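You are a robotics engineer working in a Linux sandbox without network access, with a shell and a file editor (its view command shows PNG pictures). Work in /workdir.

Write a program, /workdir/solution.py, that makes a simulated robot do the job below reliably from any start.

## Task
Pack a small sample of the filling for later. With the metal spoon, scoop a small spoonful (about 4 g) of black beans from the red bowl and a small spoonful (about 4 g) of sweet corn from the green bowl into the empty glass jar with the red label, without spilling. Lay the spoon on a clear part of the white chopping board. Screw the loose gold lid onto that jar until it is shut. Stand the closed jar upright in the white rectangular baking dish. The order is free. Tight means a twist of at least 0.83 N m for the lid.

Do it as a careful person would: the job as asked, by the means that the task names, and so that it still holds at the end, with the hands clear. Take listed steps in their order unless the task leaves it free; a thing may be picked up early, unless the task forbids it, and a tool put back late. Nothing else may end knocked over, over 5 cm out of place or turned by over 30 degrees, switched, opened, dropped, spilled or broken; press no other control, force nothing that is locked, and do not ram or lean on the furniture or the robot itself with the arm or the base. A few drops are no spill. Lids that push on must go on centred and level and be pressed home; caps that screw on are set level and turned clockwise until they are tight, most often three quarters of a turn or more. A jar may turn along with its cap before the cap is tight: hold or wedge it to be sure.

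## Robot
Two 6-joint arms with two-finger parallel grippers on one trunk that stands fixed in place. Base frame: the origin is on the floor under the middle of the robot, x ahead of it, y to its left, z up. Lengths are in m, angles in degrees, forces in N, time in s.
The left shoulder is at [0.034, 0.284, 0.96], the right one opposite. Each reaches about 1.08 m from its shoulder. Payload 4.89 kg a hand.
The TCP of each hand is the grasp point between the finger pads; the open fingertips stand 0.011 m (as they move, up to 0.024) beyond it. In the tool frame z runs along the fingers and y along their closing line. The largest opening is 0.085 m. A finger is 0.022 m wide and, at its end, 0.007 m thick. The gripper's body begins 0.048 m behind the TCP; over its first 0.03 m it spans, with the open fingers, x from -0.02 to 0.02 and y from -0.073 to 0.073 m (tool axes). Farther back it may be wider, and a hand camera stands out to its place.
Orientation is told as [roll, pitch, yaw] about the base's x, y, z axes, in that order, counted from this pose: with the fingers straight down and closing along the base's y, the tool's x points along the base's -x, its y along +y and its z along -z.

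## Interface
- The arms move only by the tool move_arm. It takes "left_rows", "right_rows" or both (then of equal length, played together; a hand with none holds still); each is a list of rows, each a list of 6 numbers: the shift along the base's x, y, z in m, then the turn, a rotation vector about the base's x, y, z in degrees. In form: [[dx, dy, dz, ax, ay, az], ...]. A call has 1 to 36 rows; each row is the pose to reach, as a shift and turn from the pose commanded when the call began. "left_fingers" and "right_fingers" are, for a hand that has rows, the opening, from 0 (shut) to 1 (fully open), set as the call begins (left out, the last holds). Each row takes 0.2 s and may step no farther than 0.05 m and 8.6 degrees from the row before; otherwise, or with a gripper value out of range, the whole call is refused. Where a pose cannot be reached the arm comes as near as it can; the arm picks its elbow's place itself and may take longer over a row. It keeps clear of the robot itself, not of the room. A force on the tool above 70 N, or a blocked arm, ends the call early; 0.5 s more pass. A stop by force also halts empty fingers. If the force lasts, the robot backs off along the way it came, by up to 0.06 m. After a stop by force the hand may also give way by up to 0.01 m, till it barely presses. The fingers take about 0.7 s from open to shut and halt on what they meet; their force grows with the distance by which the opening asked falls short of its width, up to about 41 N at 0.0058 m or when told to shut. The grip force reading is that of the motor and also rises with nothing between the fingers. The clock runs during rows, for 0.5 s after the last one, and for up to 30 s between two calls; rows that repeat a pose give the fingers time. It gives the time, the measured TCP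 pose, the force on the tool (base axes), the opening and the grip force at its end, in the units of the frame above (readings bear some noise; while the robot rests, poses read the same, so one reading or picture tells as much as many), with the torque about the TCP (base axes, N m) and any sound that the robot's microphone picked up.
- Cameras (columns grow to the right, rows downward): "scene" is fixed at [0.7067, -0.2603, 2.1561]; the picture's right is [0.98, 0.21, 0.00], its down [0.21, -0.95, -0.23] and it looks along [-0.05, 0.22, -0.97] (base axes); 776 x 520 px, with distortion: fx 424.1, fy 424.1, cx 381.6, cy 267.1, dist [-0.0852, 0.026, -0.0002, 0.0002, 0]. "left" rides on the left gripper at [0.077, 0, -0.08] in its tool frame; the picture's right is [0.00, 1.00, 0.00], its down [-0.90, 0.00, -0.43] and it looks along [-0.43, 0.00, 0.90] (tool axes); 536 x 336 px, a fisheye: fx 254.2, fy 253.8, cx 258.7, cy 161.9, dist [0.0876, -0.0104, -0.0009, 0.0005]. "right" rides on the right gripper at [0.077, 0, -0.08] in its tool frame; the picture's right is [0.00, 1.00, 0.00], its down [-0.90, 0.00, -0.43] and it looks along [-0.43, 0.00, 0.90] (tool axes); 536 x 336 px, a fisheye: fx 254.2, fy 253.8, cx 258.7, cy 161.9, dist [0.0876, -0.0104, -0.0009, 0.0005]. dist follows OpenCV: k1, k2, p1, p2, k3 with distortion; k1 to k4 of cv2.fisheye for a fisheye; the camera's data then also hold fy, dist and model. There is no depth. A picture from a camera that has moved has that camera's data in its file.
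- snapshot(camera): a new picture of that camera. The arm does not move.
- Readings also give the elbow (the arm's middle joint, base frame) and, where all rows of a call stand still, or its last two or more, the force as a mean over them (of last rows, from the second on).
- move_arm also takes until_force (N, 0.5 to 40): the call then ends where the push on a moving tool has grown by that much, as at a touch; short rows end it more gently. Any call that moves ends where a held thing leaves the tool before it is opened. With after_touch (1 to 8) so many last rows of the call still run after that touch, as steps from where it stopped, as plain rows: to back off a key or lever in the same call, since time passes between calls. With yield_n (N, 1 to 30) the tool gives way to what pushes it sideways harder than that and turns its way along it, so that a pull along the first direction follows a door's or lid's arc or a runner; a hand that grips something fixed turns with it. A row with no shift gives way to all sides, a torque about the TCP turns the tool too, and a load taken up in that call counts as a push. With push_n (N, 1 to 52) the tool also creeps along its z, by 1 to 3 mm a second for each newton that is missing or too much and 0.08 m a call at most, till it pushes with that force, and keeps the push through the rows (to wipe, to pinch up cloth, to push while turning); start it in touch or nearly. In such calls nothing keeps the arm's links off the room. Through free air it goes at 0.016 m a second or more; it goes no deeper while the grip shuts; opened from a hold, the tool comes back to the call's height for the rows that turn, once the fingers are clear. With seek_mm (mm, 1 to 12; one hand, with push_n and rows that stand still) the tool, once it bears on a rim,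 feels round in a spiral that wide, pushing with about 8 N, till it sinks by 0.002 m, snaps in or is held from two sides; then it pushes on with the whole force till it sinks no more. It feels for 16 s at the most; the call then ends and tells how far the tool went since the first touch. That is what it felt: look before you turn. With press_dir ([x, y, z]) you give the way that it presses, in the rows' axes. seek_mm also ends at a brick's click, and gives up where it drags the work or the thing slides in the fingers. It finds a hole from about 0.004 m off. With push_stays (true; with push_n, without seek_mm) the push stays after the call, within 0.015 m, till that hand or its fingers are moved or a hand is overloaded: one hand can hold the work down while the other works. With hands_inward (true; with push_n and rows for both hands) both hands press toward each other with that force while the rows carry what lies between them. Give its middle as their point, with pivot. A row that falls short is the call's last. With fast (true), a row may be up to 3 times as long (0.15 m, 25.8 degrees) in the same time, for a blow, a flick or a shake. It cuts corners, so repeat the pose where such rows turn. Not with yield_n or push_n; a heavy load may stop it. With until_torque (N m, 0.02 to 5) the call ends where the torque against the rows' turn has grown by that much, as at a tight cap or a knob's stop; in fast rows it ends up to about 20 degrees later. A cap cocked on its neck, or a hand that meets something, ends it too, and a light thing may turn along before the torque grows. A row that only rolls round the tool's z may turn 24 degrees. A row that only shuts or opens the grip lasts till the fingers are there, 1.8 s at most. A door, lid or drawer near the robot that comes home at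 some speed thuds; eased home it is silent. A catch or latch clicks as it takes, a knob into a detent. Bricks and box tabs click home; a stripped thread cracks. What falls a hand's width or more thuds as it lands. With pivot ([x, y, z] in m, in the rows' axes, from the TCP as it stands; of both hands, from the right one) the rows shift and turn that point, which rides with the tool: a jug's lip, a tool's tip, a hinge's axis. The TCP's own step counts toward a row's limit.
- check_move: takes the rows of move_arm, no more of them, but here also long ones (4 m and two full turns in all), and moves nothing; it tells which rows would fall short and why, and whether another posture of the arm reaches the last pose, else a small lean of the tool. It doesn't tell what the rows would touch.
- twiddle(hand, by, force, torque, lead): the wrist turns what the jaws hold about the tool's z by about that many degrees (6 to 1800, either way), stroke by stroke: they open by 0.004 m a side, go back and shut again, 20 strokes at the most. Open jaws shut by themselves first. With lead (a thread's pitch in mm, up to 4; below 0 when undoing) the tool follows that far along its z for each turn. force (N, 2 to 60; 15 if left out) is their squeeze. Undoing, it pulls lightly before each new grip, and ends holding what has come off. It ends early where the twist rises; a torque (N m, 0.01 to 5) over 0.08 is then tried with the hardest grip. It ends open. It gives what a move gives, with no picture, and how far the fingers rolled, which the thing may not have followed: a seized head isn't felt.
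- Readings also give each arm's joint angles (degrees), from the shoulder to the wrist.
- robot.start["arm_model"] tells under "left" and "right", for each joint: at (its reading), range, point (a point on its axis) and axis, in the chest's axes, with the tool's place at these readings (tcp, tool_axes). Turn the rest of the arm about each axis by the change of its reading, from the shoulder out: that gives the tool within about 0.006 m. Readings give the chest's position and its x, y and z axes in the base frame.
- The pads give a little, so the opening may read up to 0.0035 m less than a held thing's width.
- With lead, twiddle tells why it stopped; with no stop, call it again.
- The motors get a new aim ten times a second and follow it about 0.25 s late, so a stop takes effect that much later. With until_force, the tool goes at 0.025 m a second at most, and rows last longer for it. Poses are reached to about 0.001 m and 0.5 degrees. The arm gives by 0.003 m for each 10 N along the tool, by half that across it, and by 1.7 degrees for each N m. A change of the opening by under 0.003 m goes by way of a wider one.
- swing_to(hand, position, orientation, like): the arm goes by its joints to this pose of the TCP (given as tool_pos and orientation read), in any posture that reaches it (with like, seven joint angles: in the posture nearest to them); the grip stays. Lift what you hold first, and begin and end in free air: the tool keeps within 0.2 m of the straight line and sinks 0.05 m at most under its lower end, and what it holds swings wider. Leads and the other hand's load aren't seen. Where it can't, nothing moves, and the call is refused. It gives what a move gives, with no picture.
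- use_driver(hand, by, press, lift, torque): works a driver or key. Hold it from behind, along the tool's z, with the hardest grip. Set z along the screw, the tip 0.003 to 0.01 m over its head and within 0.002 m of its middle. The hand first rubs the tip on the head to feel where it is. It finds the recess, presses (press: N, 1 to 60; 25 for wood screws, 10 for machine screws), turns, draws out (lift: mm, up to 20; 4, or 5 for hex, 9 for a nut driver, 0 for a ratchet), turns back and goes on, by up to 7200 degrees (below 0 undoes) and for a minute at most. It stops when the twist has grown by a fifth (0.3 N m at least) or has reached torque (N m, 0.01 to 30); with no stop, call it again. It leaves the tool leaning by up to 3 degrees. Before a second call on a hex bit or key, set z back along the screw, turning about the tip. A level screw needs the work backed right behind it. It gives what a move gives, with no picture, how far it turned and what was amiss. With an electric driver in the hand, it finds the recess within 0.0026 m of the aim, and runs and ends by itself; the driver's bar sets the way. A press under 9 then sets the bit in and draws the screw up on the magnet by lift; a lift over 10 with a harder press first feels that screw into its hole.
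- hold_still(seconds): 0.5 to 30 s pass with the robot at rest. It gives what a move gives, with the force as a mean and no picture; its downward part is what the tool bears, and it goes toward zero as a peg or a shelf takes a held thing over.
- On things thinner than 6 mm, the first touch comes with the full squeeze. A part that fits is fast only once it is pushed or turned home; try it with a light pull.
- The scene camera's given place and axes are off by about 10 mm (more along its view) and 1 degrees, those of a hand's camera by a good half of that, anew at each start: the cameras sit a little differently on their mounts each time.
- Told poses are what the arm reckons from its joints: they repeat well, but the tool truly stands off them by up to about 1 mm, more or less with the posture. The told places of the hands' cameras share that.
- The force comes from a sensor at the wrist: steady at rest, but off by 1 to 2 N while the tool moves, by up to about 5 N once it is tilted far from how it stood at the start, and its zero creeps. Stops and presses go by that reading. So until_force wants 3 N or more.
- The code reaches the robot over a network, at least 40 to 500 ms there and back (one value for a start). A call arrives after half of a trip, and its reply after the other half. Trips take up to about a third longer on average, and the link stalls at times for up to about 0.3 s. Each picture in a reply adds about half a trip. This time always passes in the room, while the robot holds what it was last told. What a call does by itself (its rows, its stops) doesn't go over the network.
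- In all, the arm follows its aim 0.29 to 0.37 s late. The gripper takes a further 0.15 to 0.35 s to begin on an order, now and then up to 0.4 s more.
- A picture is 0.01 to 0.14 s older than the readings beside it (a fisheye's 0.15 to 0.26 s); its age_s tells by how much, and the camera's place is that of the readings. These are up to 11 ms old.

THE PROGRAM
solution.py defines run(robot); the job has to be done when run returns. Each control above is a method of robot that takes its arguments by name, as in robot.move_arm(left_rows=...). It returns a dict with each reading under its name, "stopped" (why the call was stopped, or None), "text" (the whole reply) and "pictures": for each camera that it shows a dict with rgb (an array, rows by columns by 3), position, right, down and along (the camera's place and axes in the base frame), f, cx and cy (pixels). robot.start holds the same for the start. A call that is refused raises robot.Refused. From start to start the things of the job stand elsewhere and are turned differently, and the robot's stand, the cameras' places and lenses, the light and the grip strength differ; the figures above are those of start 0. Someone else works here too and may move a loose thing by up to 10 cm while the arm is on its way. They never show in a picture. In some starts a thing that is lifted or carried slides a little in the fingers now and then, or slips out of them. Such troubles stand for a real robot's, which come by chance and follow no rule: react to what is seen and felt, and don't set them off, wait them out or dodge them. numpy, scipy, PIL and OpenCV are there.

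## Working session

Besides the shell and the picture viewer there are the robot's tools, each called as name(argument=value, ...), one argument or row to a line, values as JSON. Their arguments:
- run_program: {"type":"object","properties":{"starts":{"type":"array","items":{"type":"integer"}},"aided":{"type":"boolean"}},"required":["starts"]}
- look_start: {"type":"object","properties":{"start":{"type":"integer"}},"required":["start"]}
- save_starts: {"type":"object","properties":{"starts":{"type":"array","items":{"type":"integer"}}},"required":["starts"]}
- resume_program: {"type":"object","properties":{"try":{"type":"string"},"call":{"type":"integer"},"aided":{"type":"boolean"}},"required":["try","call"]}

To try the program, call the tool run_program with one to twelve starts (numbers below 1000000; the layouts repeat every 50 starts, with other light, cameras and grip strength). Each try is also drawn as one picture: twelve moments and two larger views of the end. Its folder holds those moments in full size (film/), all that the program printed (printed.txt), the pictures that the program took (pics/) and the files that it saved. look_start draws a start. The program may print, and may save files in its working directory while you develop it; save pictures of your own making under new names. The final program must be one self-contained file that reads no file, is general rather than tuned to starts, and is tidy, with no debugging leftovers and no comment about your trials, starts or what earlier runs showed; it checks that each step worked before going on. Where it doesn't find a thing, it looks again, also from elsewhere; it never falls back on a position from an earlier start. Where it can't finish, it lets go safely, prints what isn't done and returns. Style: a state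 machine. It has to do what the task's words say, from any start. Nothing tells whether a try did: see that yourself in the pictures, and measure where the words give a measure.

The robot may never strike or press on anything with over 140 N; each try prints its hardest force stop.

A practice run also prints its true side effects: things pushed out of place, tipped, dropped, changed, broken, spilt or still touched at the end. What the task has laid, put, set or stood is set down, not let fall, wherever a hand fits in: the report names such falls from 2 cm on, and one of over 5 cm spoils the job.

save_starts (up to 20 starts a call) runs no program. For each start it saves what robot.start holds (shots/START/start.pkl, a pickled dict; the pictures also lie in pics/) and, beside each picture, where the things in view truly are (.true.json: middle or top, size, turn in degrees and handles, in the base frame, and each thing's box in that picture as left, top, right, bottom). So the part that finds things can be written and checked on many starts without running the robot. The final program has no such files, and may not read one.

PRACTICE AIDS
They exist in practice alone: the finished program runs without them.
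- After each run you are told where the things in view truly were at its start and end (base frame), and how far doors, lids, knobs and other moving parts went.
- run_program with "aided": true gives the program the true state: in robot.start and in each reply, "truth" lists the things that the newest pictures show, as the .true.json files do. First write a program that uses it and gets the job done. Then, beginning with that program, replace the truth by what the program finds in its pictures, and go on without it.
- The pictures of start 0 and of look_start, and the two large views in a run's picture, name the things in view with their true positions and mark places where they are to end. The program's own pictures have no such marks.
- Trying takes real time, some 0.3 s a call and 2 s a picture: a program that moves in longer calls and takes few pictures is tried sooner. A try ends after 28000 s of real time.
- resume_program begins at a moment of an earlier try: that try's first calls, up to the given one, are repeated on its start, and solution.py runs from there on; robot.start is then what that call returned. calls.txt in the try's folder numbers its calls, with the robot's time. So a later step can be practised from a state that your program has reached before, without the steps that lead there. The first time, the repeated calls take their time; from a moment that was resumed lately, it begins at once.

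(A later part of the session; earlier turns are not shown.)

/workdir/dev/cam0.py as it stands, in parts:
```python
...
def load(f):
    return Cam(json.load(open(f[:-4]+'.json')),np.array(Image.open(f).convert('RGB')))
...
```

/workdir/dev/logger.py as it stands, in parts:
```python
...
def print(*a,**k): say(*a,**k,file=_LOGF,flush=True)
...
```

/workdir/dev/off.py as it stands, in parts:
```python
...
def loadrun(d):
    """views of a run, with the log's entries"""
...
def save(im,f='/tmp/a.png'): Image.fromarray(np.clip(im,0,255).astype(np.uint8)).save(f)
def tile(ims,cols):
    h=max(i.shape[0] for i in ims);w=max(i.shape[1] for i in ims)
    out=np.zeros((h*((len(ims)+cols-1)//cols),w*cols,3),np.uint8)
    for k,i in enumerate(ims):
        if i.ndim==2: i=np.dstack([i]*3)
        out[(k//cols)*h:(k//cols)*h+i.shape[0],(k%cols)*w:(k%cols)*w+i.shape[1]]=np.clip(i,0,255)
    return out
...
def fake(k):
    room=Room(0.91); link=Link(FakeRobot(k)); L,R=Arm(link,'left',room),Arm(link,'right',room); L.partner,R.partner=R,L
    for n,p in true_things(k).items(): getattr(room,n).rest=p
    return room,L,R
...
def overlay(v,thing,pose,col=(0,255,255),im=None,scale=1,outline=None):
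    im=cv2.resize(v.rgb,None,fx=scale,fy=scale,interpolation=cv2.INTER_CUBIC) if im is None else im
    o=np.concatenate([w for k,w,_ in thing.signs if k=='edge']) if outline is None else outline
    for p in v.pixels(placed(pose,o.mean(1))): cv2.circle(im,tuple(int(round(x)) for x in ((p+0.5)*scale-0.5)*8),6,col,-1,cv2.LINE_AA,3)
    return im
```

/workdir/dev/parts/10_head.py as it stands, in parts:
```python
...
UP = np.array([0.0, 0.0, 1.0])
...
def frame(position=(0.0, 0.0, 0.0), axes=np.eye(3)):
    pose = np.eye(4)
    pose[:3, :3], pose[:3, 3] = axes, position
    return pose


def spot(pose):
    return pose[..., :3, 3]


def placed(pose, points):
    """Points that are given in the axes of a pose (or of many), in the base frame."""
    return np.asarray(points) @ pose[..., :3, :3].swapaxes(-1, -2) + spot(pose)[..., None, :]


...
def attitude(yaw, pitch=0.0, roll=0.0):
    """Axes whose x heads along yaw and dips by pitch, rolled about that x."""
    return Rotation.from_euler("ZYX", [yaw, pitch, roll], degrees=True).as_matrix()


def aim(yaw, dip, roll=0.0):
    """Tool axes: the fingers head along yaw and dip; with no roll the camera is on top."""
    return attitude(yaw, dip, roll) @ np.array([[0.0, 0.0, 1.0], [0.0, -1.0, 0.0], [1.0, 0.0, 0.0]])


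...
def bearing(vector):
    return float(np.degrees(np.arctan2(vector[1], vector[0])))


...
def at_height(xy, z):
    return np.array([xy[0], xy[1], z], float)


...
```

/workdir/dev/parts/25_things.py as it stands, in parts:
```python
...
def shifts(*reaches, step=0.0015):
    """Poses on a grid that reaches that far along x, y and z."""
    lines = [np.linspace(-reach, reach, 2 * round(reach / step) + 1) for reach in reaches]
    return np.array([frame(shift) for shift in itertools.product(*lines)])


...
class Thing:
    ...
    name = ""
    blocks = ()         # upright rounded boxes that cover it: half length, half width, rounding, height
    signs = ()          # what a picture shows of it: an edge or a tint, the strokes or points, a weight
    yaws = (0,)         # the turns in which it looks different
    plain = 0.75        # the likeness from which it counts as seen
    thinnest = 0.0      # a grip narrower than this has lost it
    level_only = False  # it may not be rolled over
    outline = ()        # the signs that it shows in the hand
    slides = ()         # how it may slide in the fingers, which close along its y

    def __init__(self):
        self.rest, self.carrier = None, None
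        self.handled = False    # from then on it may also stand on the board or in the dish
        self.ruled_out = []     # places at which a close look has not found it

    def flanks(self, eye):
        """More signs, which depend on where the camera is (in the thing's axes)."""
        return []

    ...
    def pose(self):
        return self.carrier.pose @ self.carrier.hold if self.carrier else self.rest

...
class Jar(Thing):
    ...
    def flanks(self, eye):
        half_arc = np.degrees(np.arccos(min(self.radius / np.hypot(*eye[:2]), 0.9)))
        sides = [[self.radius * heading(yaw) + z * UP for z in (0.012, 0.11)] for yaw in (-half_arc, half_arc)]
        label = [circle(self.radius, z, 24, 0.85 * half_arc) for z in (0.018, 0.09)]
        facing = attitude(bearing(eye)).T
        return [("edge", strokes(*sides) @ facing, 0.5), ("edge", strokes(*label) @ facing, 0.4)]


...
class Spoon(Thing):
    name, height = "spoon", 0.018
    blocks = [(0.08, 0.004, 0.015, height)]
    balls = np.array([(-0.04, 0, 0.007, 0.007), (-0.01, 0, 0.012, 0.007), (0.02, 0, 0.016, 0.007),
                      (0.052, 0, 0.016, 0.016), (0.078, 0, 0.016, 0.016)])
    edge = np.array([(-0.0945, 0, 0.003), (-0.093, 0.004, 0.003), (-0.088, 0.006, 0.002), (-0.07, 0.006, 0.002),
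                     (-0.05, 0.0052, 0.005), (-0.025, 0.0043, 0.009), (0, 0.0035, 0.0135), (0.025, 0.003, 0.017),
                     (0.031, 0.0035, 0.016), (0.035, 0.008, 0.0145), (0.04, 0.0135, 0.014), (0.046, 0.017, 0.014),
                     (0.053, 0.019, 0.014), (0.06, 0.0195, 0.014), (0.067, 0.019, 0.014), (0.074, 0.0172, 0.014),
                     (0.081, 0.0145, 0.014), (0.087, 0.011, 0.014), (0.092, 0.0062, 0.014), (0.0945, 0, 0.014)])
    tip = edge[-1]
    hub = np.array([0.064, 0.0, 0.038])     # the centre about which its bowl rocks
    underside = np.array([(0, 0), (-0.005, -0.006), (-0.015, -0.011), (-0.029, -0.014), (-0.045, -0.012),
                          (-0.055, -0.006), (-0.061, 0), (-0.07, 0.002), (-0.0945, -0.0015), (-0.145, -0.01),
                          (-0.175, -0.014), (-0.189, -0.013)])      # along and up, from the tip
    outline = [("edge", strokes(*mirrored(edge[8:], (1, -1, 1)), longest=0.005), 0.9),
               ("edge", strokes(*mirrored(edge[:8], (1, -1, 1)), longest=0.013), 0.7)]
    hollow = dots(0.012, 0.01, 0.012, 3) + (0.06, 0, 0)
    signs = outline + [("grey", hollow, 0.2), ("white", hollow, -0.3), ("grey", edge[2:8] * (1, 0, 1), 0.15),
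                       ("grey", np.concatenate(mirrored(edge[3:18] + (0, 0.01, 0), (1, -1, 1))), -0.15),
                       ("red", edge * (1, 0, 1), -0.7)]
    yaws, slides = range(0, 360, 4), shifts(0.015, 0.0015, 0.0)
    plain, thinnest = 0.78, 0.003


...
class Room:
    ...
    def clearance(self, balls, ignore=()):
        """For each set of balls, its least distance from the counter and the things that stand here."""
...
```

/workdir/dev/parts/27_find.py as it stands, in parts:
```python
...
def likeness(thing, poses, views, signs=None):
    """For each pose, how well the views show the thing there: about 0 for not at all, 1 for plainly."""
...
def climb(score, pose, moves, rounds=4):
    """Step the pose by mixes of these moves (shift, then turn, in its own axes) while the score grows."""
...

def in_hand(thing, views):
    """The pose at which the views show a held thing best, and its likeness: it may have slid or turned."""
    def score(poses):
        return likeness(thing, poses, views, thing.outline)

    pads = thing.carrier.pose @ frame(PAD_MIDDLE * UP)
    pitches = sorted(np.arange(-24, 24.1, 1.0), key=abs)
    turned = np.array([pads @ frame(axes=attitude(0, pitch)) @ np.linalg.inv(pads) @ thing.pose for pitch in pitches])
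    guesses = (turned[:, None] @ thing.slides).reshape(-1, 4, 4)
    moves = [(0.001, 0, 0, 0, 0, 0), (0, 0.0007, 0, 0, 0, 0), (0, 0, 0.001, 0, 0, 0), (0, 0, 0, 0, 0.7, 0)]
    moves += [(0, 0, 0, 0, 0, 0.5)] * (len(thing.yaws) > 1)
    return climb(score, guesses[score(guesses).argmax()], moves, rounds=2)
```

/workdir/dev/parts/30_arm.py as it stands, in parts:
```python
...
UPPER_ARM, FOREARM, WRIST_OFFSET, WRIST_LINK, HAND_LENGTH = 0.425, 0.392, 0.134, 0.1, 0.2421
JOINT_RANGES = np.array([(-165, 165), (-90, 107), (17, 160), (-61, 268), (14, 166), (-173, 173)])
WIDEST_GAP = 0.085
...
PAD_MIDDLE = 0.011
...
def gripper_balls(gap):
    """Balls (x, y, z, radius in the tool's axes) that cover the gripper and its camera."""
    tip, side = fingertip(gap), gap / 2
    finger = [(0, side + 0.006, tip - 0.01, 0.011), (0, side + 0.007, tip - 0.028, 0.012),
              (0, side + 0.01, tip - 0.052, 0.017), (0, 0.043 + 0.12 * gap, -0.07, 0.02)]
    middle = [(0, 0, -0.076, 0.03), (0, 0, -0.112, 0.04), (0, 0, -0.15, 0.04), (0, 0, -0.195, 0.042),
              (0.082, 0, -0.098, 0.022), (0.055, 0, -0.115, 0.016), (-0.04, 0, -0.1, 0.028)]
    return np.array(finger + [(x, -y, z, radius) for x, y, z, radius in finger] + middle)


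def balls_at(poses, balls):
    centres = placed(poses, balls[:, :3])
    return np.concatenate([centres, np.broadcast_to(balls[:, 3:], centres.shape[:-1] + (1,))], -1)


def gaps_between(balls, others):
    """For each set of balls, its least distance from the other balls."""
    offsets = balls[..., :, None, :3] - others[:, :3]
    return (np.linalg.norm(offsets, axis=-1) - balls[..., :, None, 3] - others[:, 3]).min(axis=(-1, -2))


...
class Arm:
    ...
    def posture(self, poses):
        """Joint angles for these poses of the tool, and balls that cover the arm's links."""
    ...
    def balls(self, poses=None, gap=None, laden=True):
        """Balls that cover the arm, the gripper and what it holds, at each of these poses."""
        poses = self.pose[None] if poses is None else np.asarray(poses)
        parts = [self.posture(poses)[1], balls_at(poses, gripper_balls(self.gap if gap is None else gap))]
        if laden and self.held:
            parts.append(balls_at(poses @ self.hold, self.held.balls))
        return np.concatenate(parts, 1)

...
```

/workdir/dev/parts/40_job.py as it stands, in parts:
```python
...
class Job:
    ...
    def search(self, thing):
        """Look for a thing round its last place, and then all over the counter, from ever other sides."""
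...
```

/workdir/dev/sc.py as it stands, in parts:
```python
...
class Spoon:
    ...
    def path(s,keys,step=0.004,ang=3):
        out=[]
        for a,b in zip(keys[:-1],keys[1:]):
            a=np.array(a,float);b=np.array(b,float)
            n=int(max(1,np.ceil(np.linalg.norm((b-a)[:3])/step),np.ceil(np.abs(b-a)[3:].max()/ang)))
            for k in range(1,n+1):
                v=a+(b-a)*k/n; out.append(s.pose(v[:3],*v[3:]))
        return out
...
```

```bash
cd /workdir; cat > /tmp/t27.py <<'E'
import sys,re; sys.path.insert(0,'/workdir/dev')
exec(open('/workdir/dev/off.py').read())
out=pickle.load(open(glob.glob('runs/019_start0/**/probe.pkl',recursive=True)[0],'rb')); room,L,R=fake(0)
c=collections.Counter(); bad=[]; good=[]
for poses,t in out:
    m=re.search(r'\(row (\d+): ([^;]*);',t)
    if not m: c['ok']+=1; good+=list(poses); continue
    k=int(m.group(1))-1; c[m.group(2)]+=1; good+=list(poses[:k]); bad.append((poses[k],m.group(2),k))
print(c)
if __name__=='__main__':
  rows=sorted([(why,L.posture(P[None])[0][0].round(),spot(P).round(2),k) for P,why,k in bad],key=lambda r:(r[0],r[1][4]))
  for r in rows[::max(1,len(rows)//50)]: print(r[0][-22:],*r[1:])
E
python3 /tmp/t27.py
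```

```text
Counter({'ok': 606, "the arm would meet the robot's body": 54, 'joint 6 at its end (1 is at the shoulder)': 19, 'the arm would meet the other arm': 17, 'joint 3 at its end (1 is at the shoulder)': 3, "the arm can't take that pose from this posture": 1})
(1 is at the shoulder) [-23.  26.  71. 132.  84. 159.] [0.85 0.59 1.16] 26
(1 is at the shoulder) [  47.   34.   52.  114.  103. -138.] [ 0.57 -0.24  1.18] 24
(1 is at the shoulder) [  51.   47.   57.  165.  128. -152.] [ 0.65 -0.28  1.15] 27
(1 is at the shoulder) [-46.   8.  73.  26.  36. 104.] [0.56 0.47 1.28] 16
(1 is at the shoulder) [-30. -35. 107.  59.  48. 145.] [0.37 0.26 1.23] 22
(1 is at the shoulder) [-61. -18. 146. 182.  51. 141.] [0.5  0.62 1.09] 24
(1 is at the shoulder) [-51.   4. 133. 174.  61. 139.] [0.57 0.65 0.99] 27
(1 is at the shoulder) [-77.   7. 100.  52.  61.  90.] [0.37 0.66 1.06] 31
(1 is at the shoulder) [-20.  42.  59. 108.  73. 163.] [0.88 0.5  0.99] 29
(1 is at the shoulder) [  47.    2.  103.  128.   74. -130.] [ 0.3  -0.14  1.11] 31
(1 is at the shoulder) [-24.   1.  99.  94.  77. 158.] [0.56 0.44 1.07] 29
(1 is at the shoulder) [  38.   39.   47.   52.   78. -146.] [ 0.43 -0.1   1.06] 25
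(1 is at the shoulder) [-30.  -2.  75.  84.  81. 154.] [0.58 0.52 1.28] 28
(1 is at the shoulder) [-28.  36.  73. 130.  81. 155.] [0.85 0.65 0.99] 30
(1 is at the shoulder) [  30.   -7.  104.  123.   84. -149.] [0.44 0.01 1.16] 25
(1 is at the shoulder) [-25.   2.  71.  73.  84. 158.] [0.57 0.48 1.25] 31
(1 is at the shoulder) [-27.  11.  86.  89.  92. 154.] [0.59 0.55 1.08] 26
(1 is at the shoulder) [  46.   41.   66.  122.  105. -136.] [ 0.57 -0.22  0.96] 31
(1 is at the shoulder) [  39.    6.  101.  166.  114. -155.] [ 0.55 -0.02  1.23] 27
(1 is at the shoulder) [  54.   27.  111.  187.  119. -142.] [ 0.45 -0.14  0.99] 25
(1 is at the shoulder) [  58.   31.   88.  175.  126. -142.] [ 0.49 -0.24  1.11] 24
(1 is at the shoulder) [  48.    0.  105.   95.  141. -129.] [0.4  0.12 1.11] 27
pose from this posture [-52. -71. 136. 121.  51. 151.] [0.39 0.38 1.24] 28
uld meet the other arm [ 62.  29.  55. 103. 122. 103.] [ 0.41 -0.25  1.21] 21
uld meet the other arm [ 59.  24.  78. 142. 124. -65.] [ 0.45 -0.23  1.19] 16
uld meet the other arm [ 62.  44.  49.  60. 125. 125.] [ 0.37 -0.17  1.03] 24
uld meet the other arm [ 59.  20.  83. 124. 125.  54.] [ 0.42 -0.17  1.12] 28
uld meet the other arm [ 61.  33.  65. 109. 127. -71.] [ 0.44 -0.23  1.08] 22
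uld meet the other arm [ 59.  23.  72. 107. 127.  54.] [ 0.43 -0.17  1.15] 16
uld meet the other arm [ 62.  32.  73. 126. 127.  50.] [ 0.43 -0.25  1.07] 22
uld meet the other arm [  62.   16.   88.  139.  128. -120.] [ 0.4  -0.18  1.18] 23
uld meet the other arm [ 59.  32.  45.  27. 130. 134.] [ 0.35 -0.02  1.22] 22
uld meet the other arm [  60.   33.   84.  178.  131. -144.] [ 0.47 -0.25  1.14] 24
uld meet the other arm [ 60.  18.  88. 133. 133.  43.] [ 0.42 -0.15  1.14] 19
uld meet the other arm [ 64.  19.  57.  62. 136. 108.] [ 0.35 -0.08  1.26] 30
uld meet the other arm [  64.   41.   73.  154.  138. -111.] [ 0.46 -0.29  1.05] 26
uld meet the other arm [  59.   32.   68.  143.  140. -104.] [ 0.51 -0.23  1.2 ] 18
uld meet the other arm [ 59.  35.  59. 157. 147.  10.] [ 0.53 -0.23  1.31] 18
uld meet the other arm [ 63.  36.  60.  59. 149. 119.] [ 0.41 -0.12  1.1 ] 23
uld meet the other arm [ 63.  48.  70. 189. 151.  33.] [ 0.49 -0.26  1.12] 24
 meet the robot's body [-81. -32. 112.  21.  44.  72.] [0.38 0.44 1.22] 15
 meet the robot's body [-60. -63. 124.  55.  52. -69.] [0.32 0.31 1.14] 14
 meet the robot's body [ -63.  -55.  130.   24.   53. -113.] [0.28 0.24 1.1 ] 13
 meet the robot's body [-62. -57. 113.  58.  54. -63.] [0.34 0.36 1.22] 17
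 meet the robot's body [-61. -20. 130.  47.  60. 103.] [0.32 0.37 1.04] 14
 meet the robot's body [-67. -56. 118.  68.  61. -42.] [0.34 0.43 1.18] 7
 meet the robot's body [-54. -34. 133.  46.  62.  11.] [0.28 0.31 1.04] 15
 meet the robot's body [-57. -73. 150.  97.  64. 122.] [0.34 0.41 1.  ] 28
 meet the robot's body [-57. -75. 139.  68.  64.  51.] [0.29 0.34 1.03] 21
 meet the robot's body [-63. -55. 150. 148.  69. 113.] [0.38 0.57 1.12] 26
 meet the robot's body [-19.   3. 107. 181. 131. 132.] [0.61 0.64 1.29] 30
 meet the robot's body [  44.   39.   49.  131.  146. -136.] [ 0.7  -0.1   1.27] 30
 meet the robot's body [-16.  18. 113. 147. 146.  65.] [0.58 0.64 1.01] 26
 meet the robot's body [ -4.  15. 108. 149. 146.  49.] [0.64 0.52 1.08] 21
 meet the robot's body [ 33. -39. 131. 134. 147.  42.] [0.34 0.32 1.25] 31
 meet the robot's body [ 59.  21.  74. 121. 147.  43.] [ 0.47 -0.14  1.25] 16
 meet the robot's body [  47.   22.   83.  146.  147. -118.] [ 0.59 -0.04  1.21] 22
 meet the robot's body [  -6.    6.  101.  163.  147. -123.] [0.63 0.55 1.28] 17
 meet the robot's body [ -7.  33.  64. 113. 147.  61.] [0.8  0.58 1.18] 23
 meet the robot's body [  47.   51.   40.  131.  147. -136.] [ 0.71 -0.18  1.19] 31
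 meet the robot's body [ 26.  40.  68. 135. 147.  51.] [0.81 0.14 1.08] 22
 meet the robot's body [  11.    6.   93.  124.  147. -116.] [0.64 0.37 1.25] 29
 meet the robot's body [  53.   37.   74.  148.  147. -130.] [ 0.59 -0.16  1.12] 19
 meet the robot's body [ -15.   -3.  118.  131.  147. -114.] [0.49 0.61 1.11] 25
 meet the robot's body [ 51.  41.  67. 126. 147.  53.] [ 0.61 -0.16  1.07] 17
 meet the robot's body [  -4.   41.   37.  109.  147. -121.] [0.87 0.55 1.3 ] 29
 meet the robot's body [  43.  -11.  137.  158.  147. -125.] [0.4  0.21 1.09] 30
 meet the robot's body [ 26.  49.  59. 145. 147.  40.] [0.86 0.11 1.07] 23
 meet the robot's body [ 23.  14.  87. 110. 147.  64.] [0.64 0.25 1.18] 18
 meet the robot's body [-19.  -2. 142. 168. 148.  58.] [0.4  0.61 1.01] 31
 meet the robot's body [  10.   42.   73.  132.  148. -103.] [0.84 0.35 1.02] 27
 meet the robot's body [ -8.  26.  75. 142. 148.  38.] [0.78 0.59 1.23] 24
 meet the robot's body [ 30.  46.  50.  96. 148.  53.] [0.78 0.08 1.09] 22
 meet the robot's body [  -0.   26.  102.  174.  148. -121.] [0.72 0.5  1.09] 21
 meet the robot's body [  38.   26.  108.  176.  148. -137.] [0.6  0.09 1.04] 31
 meet the robot's body [ 51. -21. 125. 120. 148.  70.] [0.34 0.19 1.17] 30
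 meet the robot's body [  38.   31.   86.  161.  148. -113.] [0.68 0.03 1.11] 18
 meet the robot's body [ -1.  47.  32.  81. 149.  50.] [0.86 0.51 1.21] 26
 meet the robot's body [ 16.  40.  38.  89. 149.  66.] [0.83 0.28 1.26] 21
 meet the robot's body [   7.   11.  116.  179.  149. -134.] [0.62 0.43 1.14] 25
 meet the robot's body [  52.   13.  128.  187.  149. -123.] [0.43 0.07 1.06] 22
 meet the robot's body [ 38.  36.  76. 137. 150. -99.] [0.7  0.02 1.09] 21
 meet the robot's body [ 27.  17.  79.  80. 150.  65.] [0.61 0.22 1.18] 31
 meet the robot's body [ 39.  18. 114. 170. 150.  38.] [0.56 0.12 1.06] 21
 meet the robot's body [ -9.  17.  98. 169. 151.  35.] [0.67 0.6  1.21] 31
 meet the robot's body [  34.   27.   73.   64.  152. -107.] [0.6  0.15 1.12] 22
 meet the robot's body [ 51.  26.  73.  69. 152.  34.] [0.5  0.   1.14] 20
 meet the robot's body [ 28.  25.  64. 111. 153. -95.] [0.72 0.16 1.28] 21
 meet the robot's body [  15.    2.  151.  228.  154. -157.] [0.39 0.42 1.11] 26
 meet the robot's body [ 41.   7.  88.  96. 154.  25.] [0.53 0.13 1.24] 24
 meet the robot's body [ 37.  32.  58.  92. 155. -89.] [0.69 0.05 1.22] 29
 meet the robot's body [ 34.  36.  57.  19. 155. -66.] [0.58 0.17 1.16] 26
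 meet the robot's body [ 31.  31.  91. 116. 157. -80.] [0.65 0.16 1.01] 29
 meet the robot's body [ 36.  15. 122. 204. 163.  20.] [0.5  0.21 1.15] 29
```

```bash
cd /workdir; cat > /tmp/t28.py <<'E'
exec(open('/tmp/t27.py').read().split("if __name__")[0])
G=np.array(good); RB=R.balls(frame((0.3,-0.75,1.45),aim(-30,90))[None])[0]
def feats(P):
    q,B=L.posture(P); W=spot(P)-HAND_LENGTH*P[:,:3,2]
    allb=L.balls(P)
    col=np.array([(*(R.base+z*UP),0.08) for z in (-0.1,0.0)])
    own=np.array([(*(L.base+z*UP),0.0) for z in (-0.1,0.0,0.05)])
    return q,np.hypot(*(W-L.base)[:,:2].T),gaps_between(allb,RB),gaps_between(allb,col),gaps_between(B[:,:8],own)
qg,sg,pg,cg,og=feats(G)
for kind in ('body','other arm'):
    P=np.array([b[0] for b in bad if kind in b[1]]); q,s,p,c,o=feats(P)
    for i in range(len(P)):
        if kind=='body' and q[i,4]>143: continue
        print(kind,q[i].round(),'span %.3f partner %.3f col %.3f own %.3f'%(s[i],p[i],c[i],o[i]))
print('good: span',np.percentile(sg,[0,.1,1,5]).round(3),'partner',np.percentile(pg,[0,.1,1]).round(3),'col',np.percentile(cg,[0,.1,1]).round(3))
hi=qg[qg[:,4]>147]; print(len(hi),hi[:,3].round()[::8])
E
python3 /tmp/t28.py
```

```text
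Counter({'ok': 606, "the arm would meet the robot's body": 54, 'joint 6 at its end (1 is at the shoulder)': 19, 'the arm would meet the other arm': 17, 'joint 3 at its end (1 is at the shoulder)': 3, "the arm can't take that pose from this posture": 1})
body [-57. -73. 150.  97.  64. 122.] span 0.152 partner 0.342 col 0.298 own 0.116
body [-19.   3. 107. 181. 131. 132.] span 0.444 partner 0.571 col 0.606 own 0.413
body [-60. -63. 124.  55.  52. -69.] span 0.147 partner 0.334 col 0.330 own 0.288
body [-57. -75. 139.  68.  64.  51.] span 0.141 partner 0.340 col 0.289 own 0.192
body [-61. -20. 130.  47.  60. 103.] span 0.301 partner 0.507 col 0.601 own 0.265
body [-63. -55. 150. 148.  69. 113.] span 0.168 partner 0.343 col 0.372 own 0.120
body [-81. -32. 112.  21.  44.  72.] span 0.254 partner 0.462 col 0.558 own 0.337
body [-54. -34. 133.  46.  62.  11.] span 0.250 partner 0.446 col 0.513 own 0.237
body [ -63.  -55.  130.   24.   53. -113.] span 0.163 partner 0.343 col 0.371 own 0.220
body [-62. -57. 113.  58.  54. -63.] span 0.150 partner 0.340 col 0.361 own 0.356
body [-67. -56. 118.  68.  61. -42.] span 0.165 partner 0.332 col 0.367 own 0.322
other arm [  62.   16.   88.  139.  128. -120.] span 0.597 partner 0.141 col 0.311 own 0.517
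other arm [  60.   33.   84.  178.  131. -144.] span 0.640 partner 0.114 col 0.238 own 0.545
other arm [ 62.  44.  49.  60. 125. 125.] span 0.782 partner 0.020 col 0.191 own 0.679
other arm [  64.   41.   73.  154.  138. -111.] span 0.727 partner 0.023 col 0.177 own 0.598
other arm [ 61.  33.  65. 109. 127. -71.] span 0.732 partner 0.059 col 0.272 own 0.620
other arm [ 64.  19.  57.  62. 136. 108.] span 0.633 partner 0.101 col 0.346 own 0.636
other arm [ 62.  29.  55. 103. 122. 103.] span 0.705 partner 0.052 col 0.298 own 0.649
other arm [ 59.  24.  78. 142. 124. -65.] span 0.644 partner 0.116 col 0.335 own 0.566
other arm [ 59.  23.  72. 107. 127.  54.] span 0.667 partner 0.099 col 0.304 own 0.590
other arm [ 63.  48.  70. 189. 151.  33.] span 0.706 partner 0.043 col 0.151 own 0.614
other arm [ 59.  20.  83. 124. 125.  54.] span 0.635 partner 0.129 col 0.283 own 0.540
other arm [ 62.  32.  73. 126. 127.  50.] span 0.710 partner 0.054 col 0.227 own 0.591
other arm [ 59.  35.  59. 157. 147.  10.] span 0.693 partner 0.082 col 0.314 own 0.643
other arm [ 59.  32.  45.  27. 130. 134.] span 0.684 partner 0.094 col 0.334 own 0.679
other arm [ 60.  18.  88. 133. 133.  43.] span 0.611 partner 0.140 col 0.307 own 0.517
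other arm [  59.   32.   68.  143.  140. -104.] span 0.698 partner 0.086 col 0.301 own 0.610
other arm [ 63.  36.  60.  59. 149. 119.] span 0.732 partner 0.023 col 0.208 own 0.639
good: span [0.135 0.152 0.219 0.317] partner [0.012 0.062 0.142] col [0.155 0.211 0.292]
330 [109.  79.  22.  69.  68. 134.  99.  80. 115. 193. 159. 173.  85.  87.  42.  45.  94.  50.  61.  65.  63. 103.  59.  77.  59.  68.  78. 184.  45. 171.  44.  91.  42.  37.  69.  36.  22.  71.  70.
  48. 115.  58.]
```

```bash
cd /workdir; cat > /tmp/t29.py <<'E'
import sys; sys.path.insert(0,'/workdir/dev')
exec(open('/workdir/dev/off.py').read())
vs,log=loadrun('runs/017_start57'); room,L,R=fake(7); ims=[]
for i in (22,23,28):
    v=vs[i]; P=v.log['right']['pose']; print(i,spot(P),round(bearing(P[:3,0])))
    for z in (0.946,0.9385):
        Q=frame(at_height(spot(P),z),P[:3,:3]); B=balls_at(Q[None],gripper_balls(0.085))[0]
        print('  ',(room.clearance(B[:,None],(room.lid,))*1000).round())
    ims.append(v.rgb)
for i in (13,14,16,17):
    v=vs[i]; im=overlay(v,None,v.log['spoon'],outline=np.concatenate([w for k,w,_ in Spoon.outline]))
    ims.append(im)
for i in (11,12,14,15):
    v=loadrun('runs/017_start60')[0][i]; ims.append(overlay(v,None,v.log['spoon'],outline=np.concatenate([w for k,w,_ in Spoon.outline])))
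save(tile(ims,3),'/tmp/b.png')
E
python3 /tmp/t29.py
```

```text
22 [ 0.6013 -0.3032  1.0022] -180
   [24. 41. 33. 30. 24. 41. 41. 48. 47. 55. 62. 78. 55. 64. 42.]
   [17. 34. 33. 30. 16. 33. 41. 44. 43. 54. 60. 74. 55. 62. 35.]
23 [ 0.5983 -0.3003  1.0025] -90
   [24. 41. 56. 53. 14. 13.  6. 21. 50. 51. 58. 75. 69. 84. 28.]
   [16. 33. 52. 53. 14. 13.  5. 14. 46. 50. 56. 71. 64. 78. 27.]
28 [ 0.5999 -0.3008  1.002 ] -135
   [ 24.  31.  23.  19.  14.  13.   6.  20.  48.  52.  59.  76. 109. 101.  58.]
   [ 17.  31.  23.  19.  14.  13.   5.  14.  45.  51.  58.  72. 105.  99.  52.]
```

View /tmp/b.png

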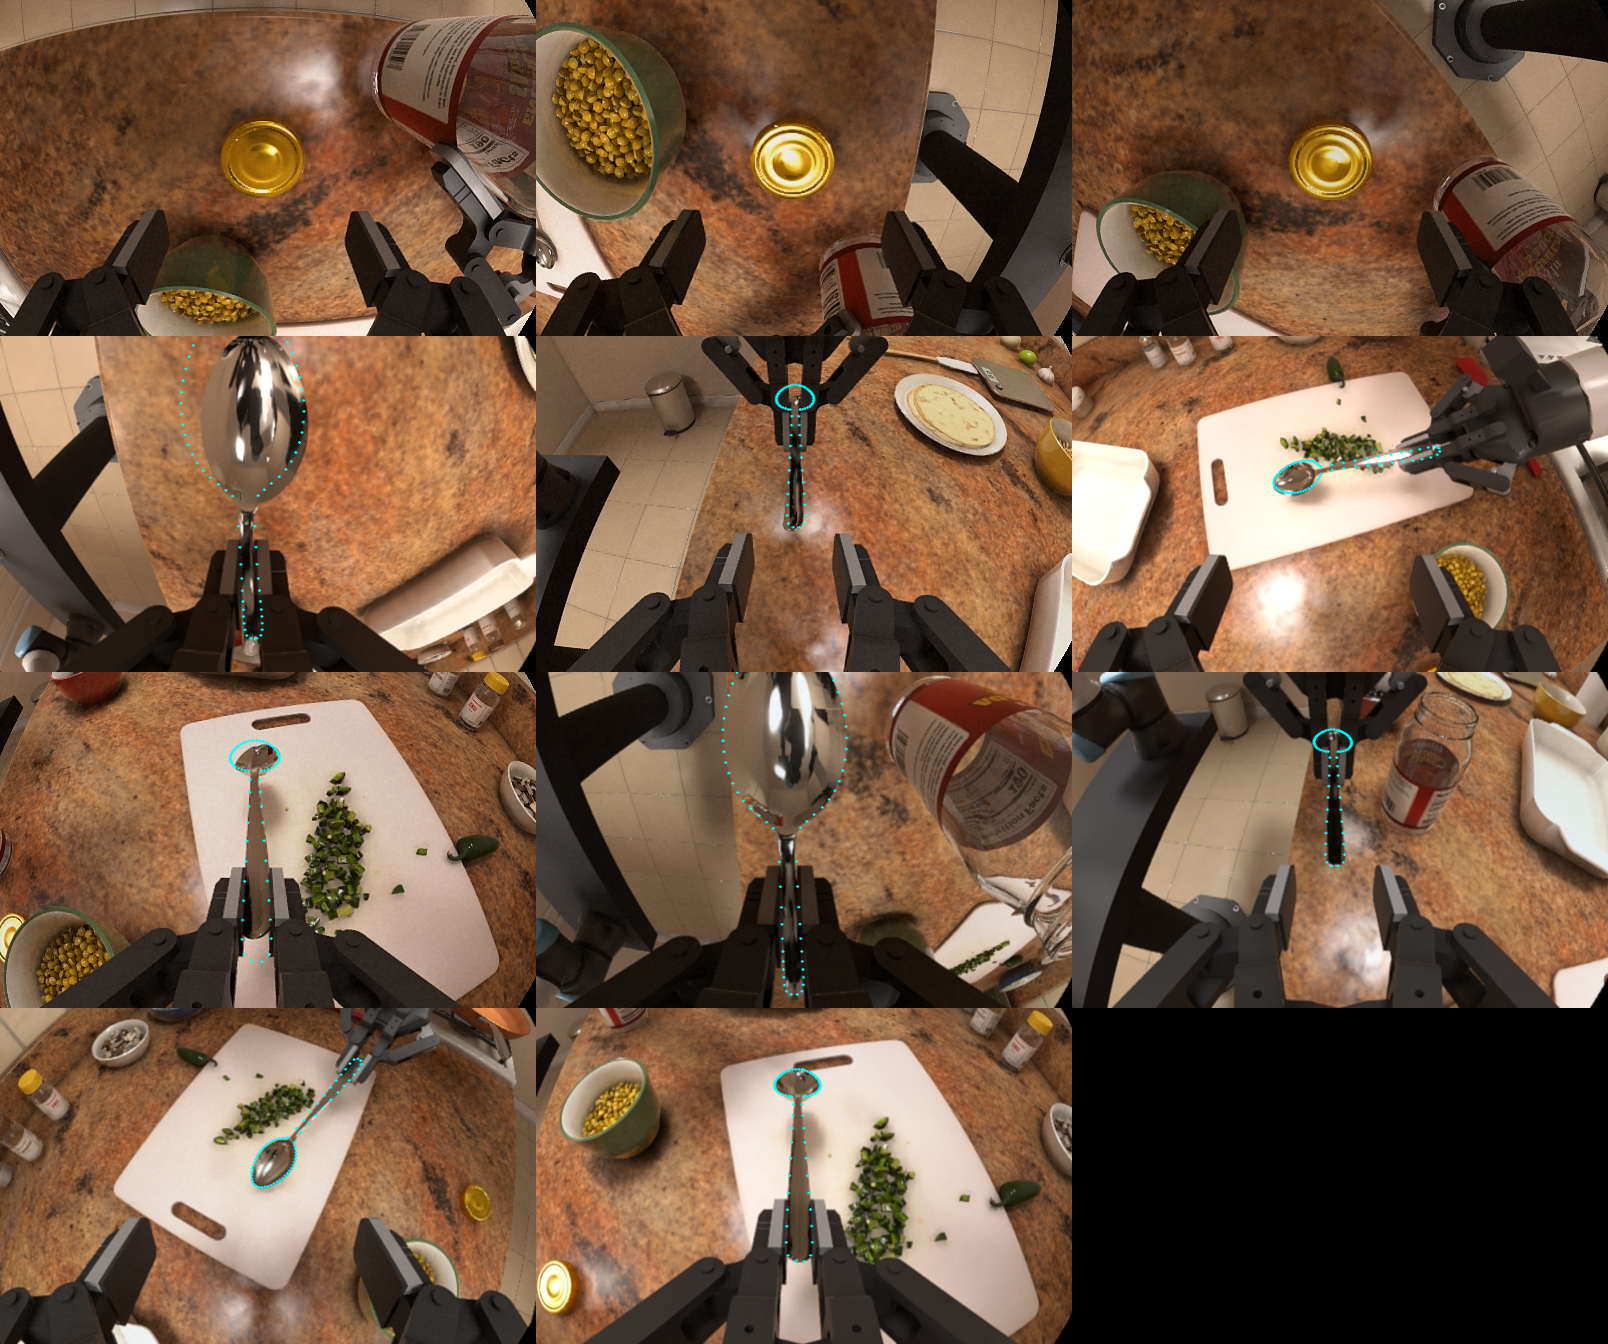

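```bash
cd /workdir; python3 - <<'E'
p='dev/parts/27_find.py'; s=open(p).read()
old=s[s.index("def in_hand("):]
new='''def in_hand(thing, views):
    """The pose at which the views show a held thing best, and its likeness: it may have slid or turned."""
    def score(poses):
        return likeness(thing, poses, views, thing.outline)

    pads = thing.carrier.pose @ frame(PAD_MIDDLE * UP)
    pitched = np.array([pads @ frame(axes=attitude(0, pitch)) @ np.linalg.inv(pads) for pitch in np.arange(-24, 24.1, 1.2)])
    pivot = frame(spot(pads), thing.pose[:3, :3])
    moves = np.diag([0.001, 0.0007, 0.001, 3.0, 0.7, 0.5])[[0, 1, 2, 3, 4, 5] if thing.rolls else [0, 1, 2, 4]]
    starts = []
    for roll in (0, *thing.rolls):
        rolled = pivot @ frame(axes=attitude(0, 0, roll)) @ np.linalg.inv(pivot) @ thing.pose
        guesses = (pitched[:, None] @ rolled @ thing.slides).reshape(-1, 4, 4)
        starts.append(guesses[score(guesses).argmax()])
    likeliest = np.argsort(-score(np.array(starts)))[:2]
    return max((climb(score, starts[k], moves, rounds=2) for k in likeliest), key=lambda fit: fit[1])
'''
s=s.replace(old,new); open(p,'w').write(s)
p='dev/parts/25_things.py'; s=open(p).read()
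s=s.replace("""which close along its y
""","""which close along its y
    rolls = ()          # how it may roll in them, about its x
""").replace("yaws, slides = range(0, 360, 4), shifts(0.015, 0.0015, 0.0)","yaws, slides, rolls = range(0, 360, 4), shifts(0.015, 0.0015, 0.0), (-12, 12, -24, 24, -36, 36)")
open(p,'w').write(s)
p='dev/parts/30_arm.py'; s=open(p).read()
s=s.replace("(0, side + 0.01, tip - 0.052, 0.017), (0, 0.043 + 0.12 * gap, -0.07, 0.02)]","(0, 0.009 + 0.57 * gap, tip - 0.054, 0.019), (0, 0.043 + 0.15 * gap, -0.07, 0.021)]")
s=s.replace("(-165, 165), (-90, 107), (17, 160), (-61, 268), (14, 166), (-173, 173)","(-75, 165), (-48, 107), (17, 160), (-61, 268), (14, 143), (-173, 173)")
open(p,'w').write(s)
E
cat > /tmp/t30.py <<'E'
import sys; sys.path.insert(0,'/workdir/dev')
exec(open('/workdir/dev/off.py').read())
class C: pass
for d in sys.argv[1:]:
    vs,log=loadrun(d)
    idx=[i for i,v in enumerate(vs) if 'spoon' in v.log]
    for i in idx[::2]:
        v=vs[i+1]; hand='left' if v.log['left']['held']=='spoon' else 'right'
        th=Spoon(); c=C(); c.pose=v.log[hand]['pose']; c.hold=v.log[hand]['hold']; th.carrier=c
        t=time.time(); Q,s=in_hand(th,vs[i:i+2]); tr=[x for w in vs[i:i+2] for x in w.log['truth'] or [] if x['name']=='spoon']
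        e=Rotation.from_matrix(Q[:3,:3]).as_euler('ZYX',True)
        print(d[-2:],i,hand,'%.2f'%s,'ypr',e.round(1),'tilt %.0f'%np.degrees(np.arccos(Q[2,2])),('true tilt %s yaw %s err %s'%(tr[0].get('tilt'),tr[0]['yaw'],((placed(Q,[(0,0,0.009)])[0]-tr[0]['centre'])@Q[:3,:3]*1000).round(1))) if tr else '','%.1fs'%(time.time()-t))
E
python3 /tmp/t30.py runs/017_start57 runs/017_start58 runs/017_start60 runs/017_start63 runs/015_start52
cat > /tmp/t22.py <<'E'
import sys; sys.path.insert(0,'/workdir/dev')
exec(open('/workdir/dev/off.py').read())
ims=[]
for d,idx in (('runs/017_start60',[18,19,25,26,29]),('runs/017_start57',[20,21]),('runs/017_start58',[19,29])):
    vs,log=loadrun(d)
    for i in idx:
        v=vs[i]; J=Jar(); t=[x for x in v.log['truth'] if x['name']=='sauce jar']
        P0=frame(np.array(t[0]['centre'])-0.079*UP)
        ims.append(overlay(v,J,P0,outline=np.concatenate([w for k,w,_ in J.flanks((v.origin-spot(P0))@P0[:3,:3])])))
save(tile(ims,3),'/tmp/jar.png')
E
python3 /tmp/t22.py
```

```text
57 13 left 0.85 ypr [ 92.8  19.  -20.3] tilt 27 true tilt 20 yaw 93.0 err [ 1.  -2.2  3.8] 0.7s
57 16 right 1.07 ypr [ 76.   27.1 -15.7] tilt 31 true tilt 31 yaw 76.0 err [ 0.1 -0.7 -2.1] 0.8s
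58 11 left 0.89 ypr [95.9 13.2  3.2] tilt 14 true tilt 16 yaw 96.0 err [ 2.4 -0.7 -2.1] 0.7s
58 14 right 1.08 ypr [77.2 29.5  0.2] tilt 30 true tilt 32 yaw 77.0 err [ 3.4 -0.1 -2.8] 0.6s
60 11 left 0.75 ypr [95.6 13.6 -2.8] tilt 14 true tilt 15 yaw 96.0 err [ 0.6 -1.6 -2.4] 0.7s
60 14 right 1.12 ypr [77.  21.9 -1.5] tilt 22 true tilt 23 yaw 77.0 err [-0.1 -1.4 -1.5] 0.8s
63 13 left 0.86 ypr [95.8 15.5 25.8] tilt 30 true tilt 19 yaw 96.0 err [ 0.3 -1.8 -2.4] 0.7s
63 16 right 1.04 ypr [77.1 18.9 10.5] tilt 22 true tilt 23 yaw 77.0 err [ 0.8  1.1 -1.7] 0.7s
52 13 left 0.80 ypr [94.5 15.   2.9] tilt 15 true tilt 16 yaw 95.0 err [ 0.5 -0.8 -1.2] 0.7s
52 15 right 0.79 ypr [90.6  8.9  3.1] tilt 9 true tilt 12 yaw 90.0 err [ 0.1 -1.2 -0.6] 0.6s
52 17 right 0.92 ypr [90.7 11.1  6.4] tilt 13 true tilt 13 yaw 90.0 err [-0.1 -1.1 -0.8] 0.6s
52 19 right 0.98 ypr [89.7 10.1  2.8] tilt 10 true tilt 12 yaw 89.0 err [ 0.2 -1.4  0.1] 0.6s
52 21 right 0.99 ypr [90.  10.5  4.7] tilt 11 true tilt 12 yaw 89.0 err [-0.9 -1.5 -0.5] 0.6s
52 23 right 0.91 ypr [90.1  9.6  2.6] tilt 10 true tilt 11 yaw 90.0 err [ 0.6 -1.1 -0.4] 0.7s
52 25 right 0.90 ypr [60.5 11.3  1.8] tilt 11 true tilt 12 yaw 60.0 err [ 0.7 -1.5  0.6] 0.7s
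52 27 right 0.76 ypr [59.5  7.1  4.4] tilt 8 true tilt 10 yaw 59.0 err [ 1.1 -1.6 -1.3] 0.7s
52 30 right 0.87 ypr [39.6  9.5  4.4] tilt 10 true tilt 11 yaw 39.0 err [ 1.6 -1.2  0. ] 0.6s
52 32 right 0.93 ypr [39.8  9.5  4.8] tilt 11 true tilt 11 yaw 40.0 err [ 1.5 -0.7 -0.1] 0.6s
52 34 right 0.95 ypr [40.5  9.6  6.3] tilt 11 true tilt 12 yaw 40.0 err [ 1.8 -1.   0.1] 0.6s
52 36 right 0.90 ypr [60.8 10.5  2.7] tilt 11 true tilt 11 yaw 60.0 err [ 1.  -1.7  0.6] 0.6s
52 38 right 0.81 ypr [59.9 10.3  0. ] tilt 10 true tilt 12 yaw 59.0 err [ 0.5 -1.3  0.9] 0.6s
```

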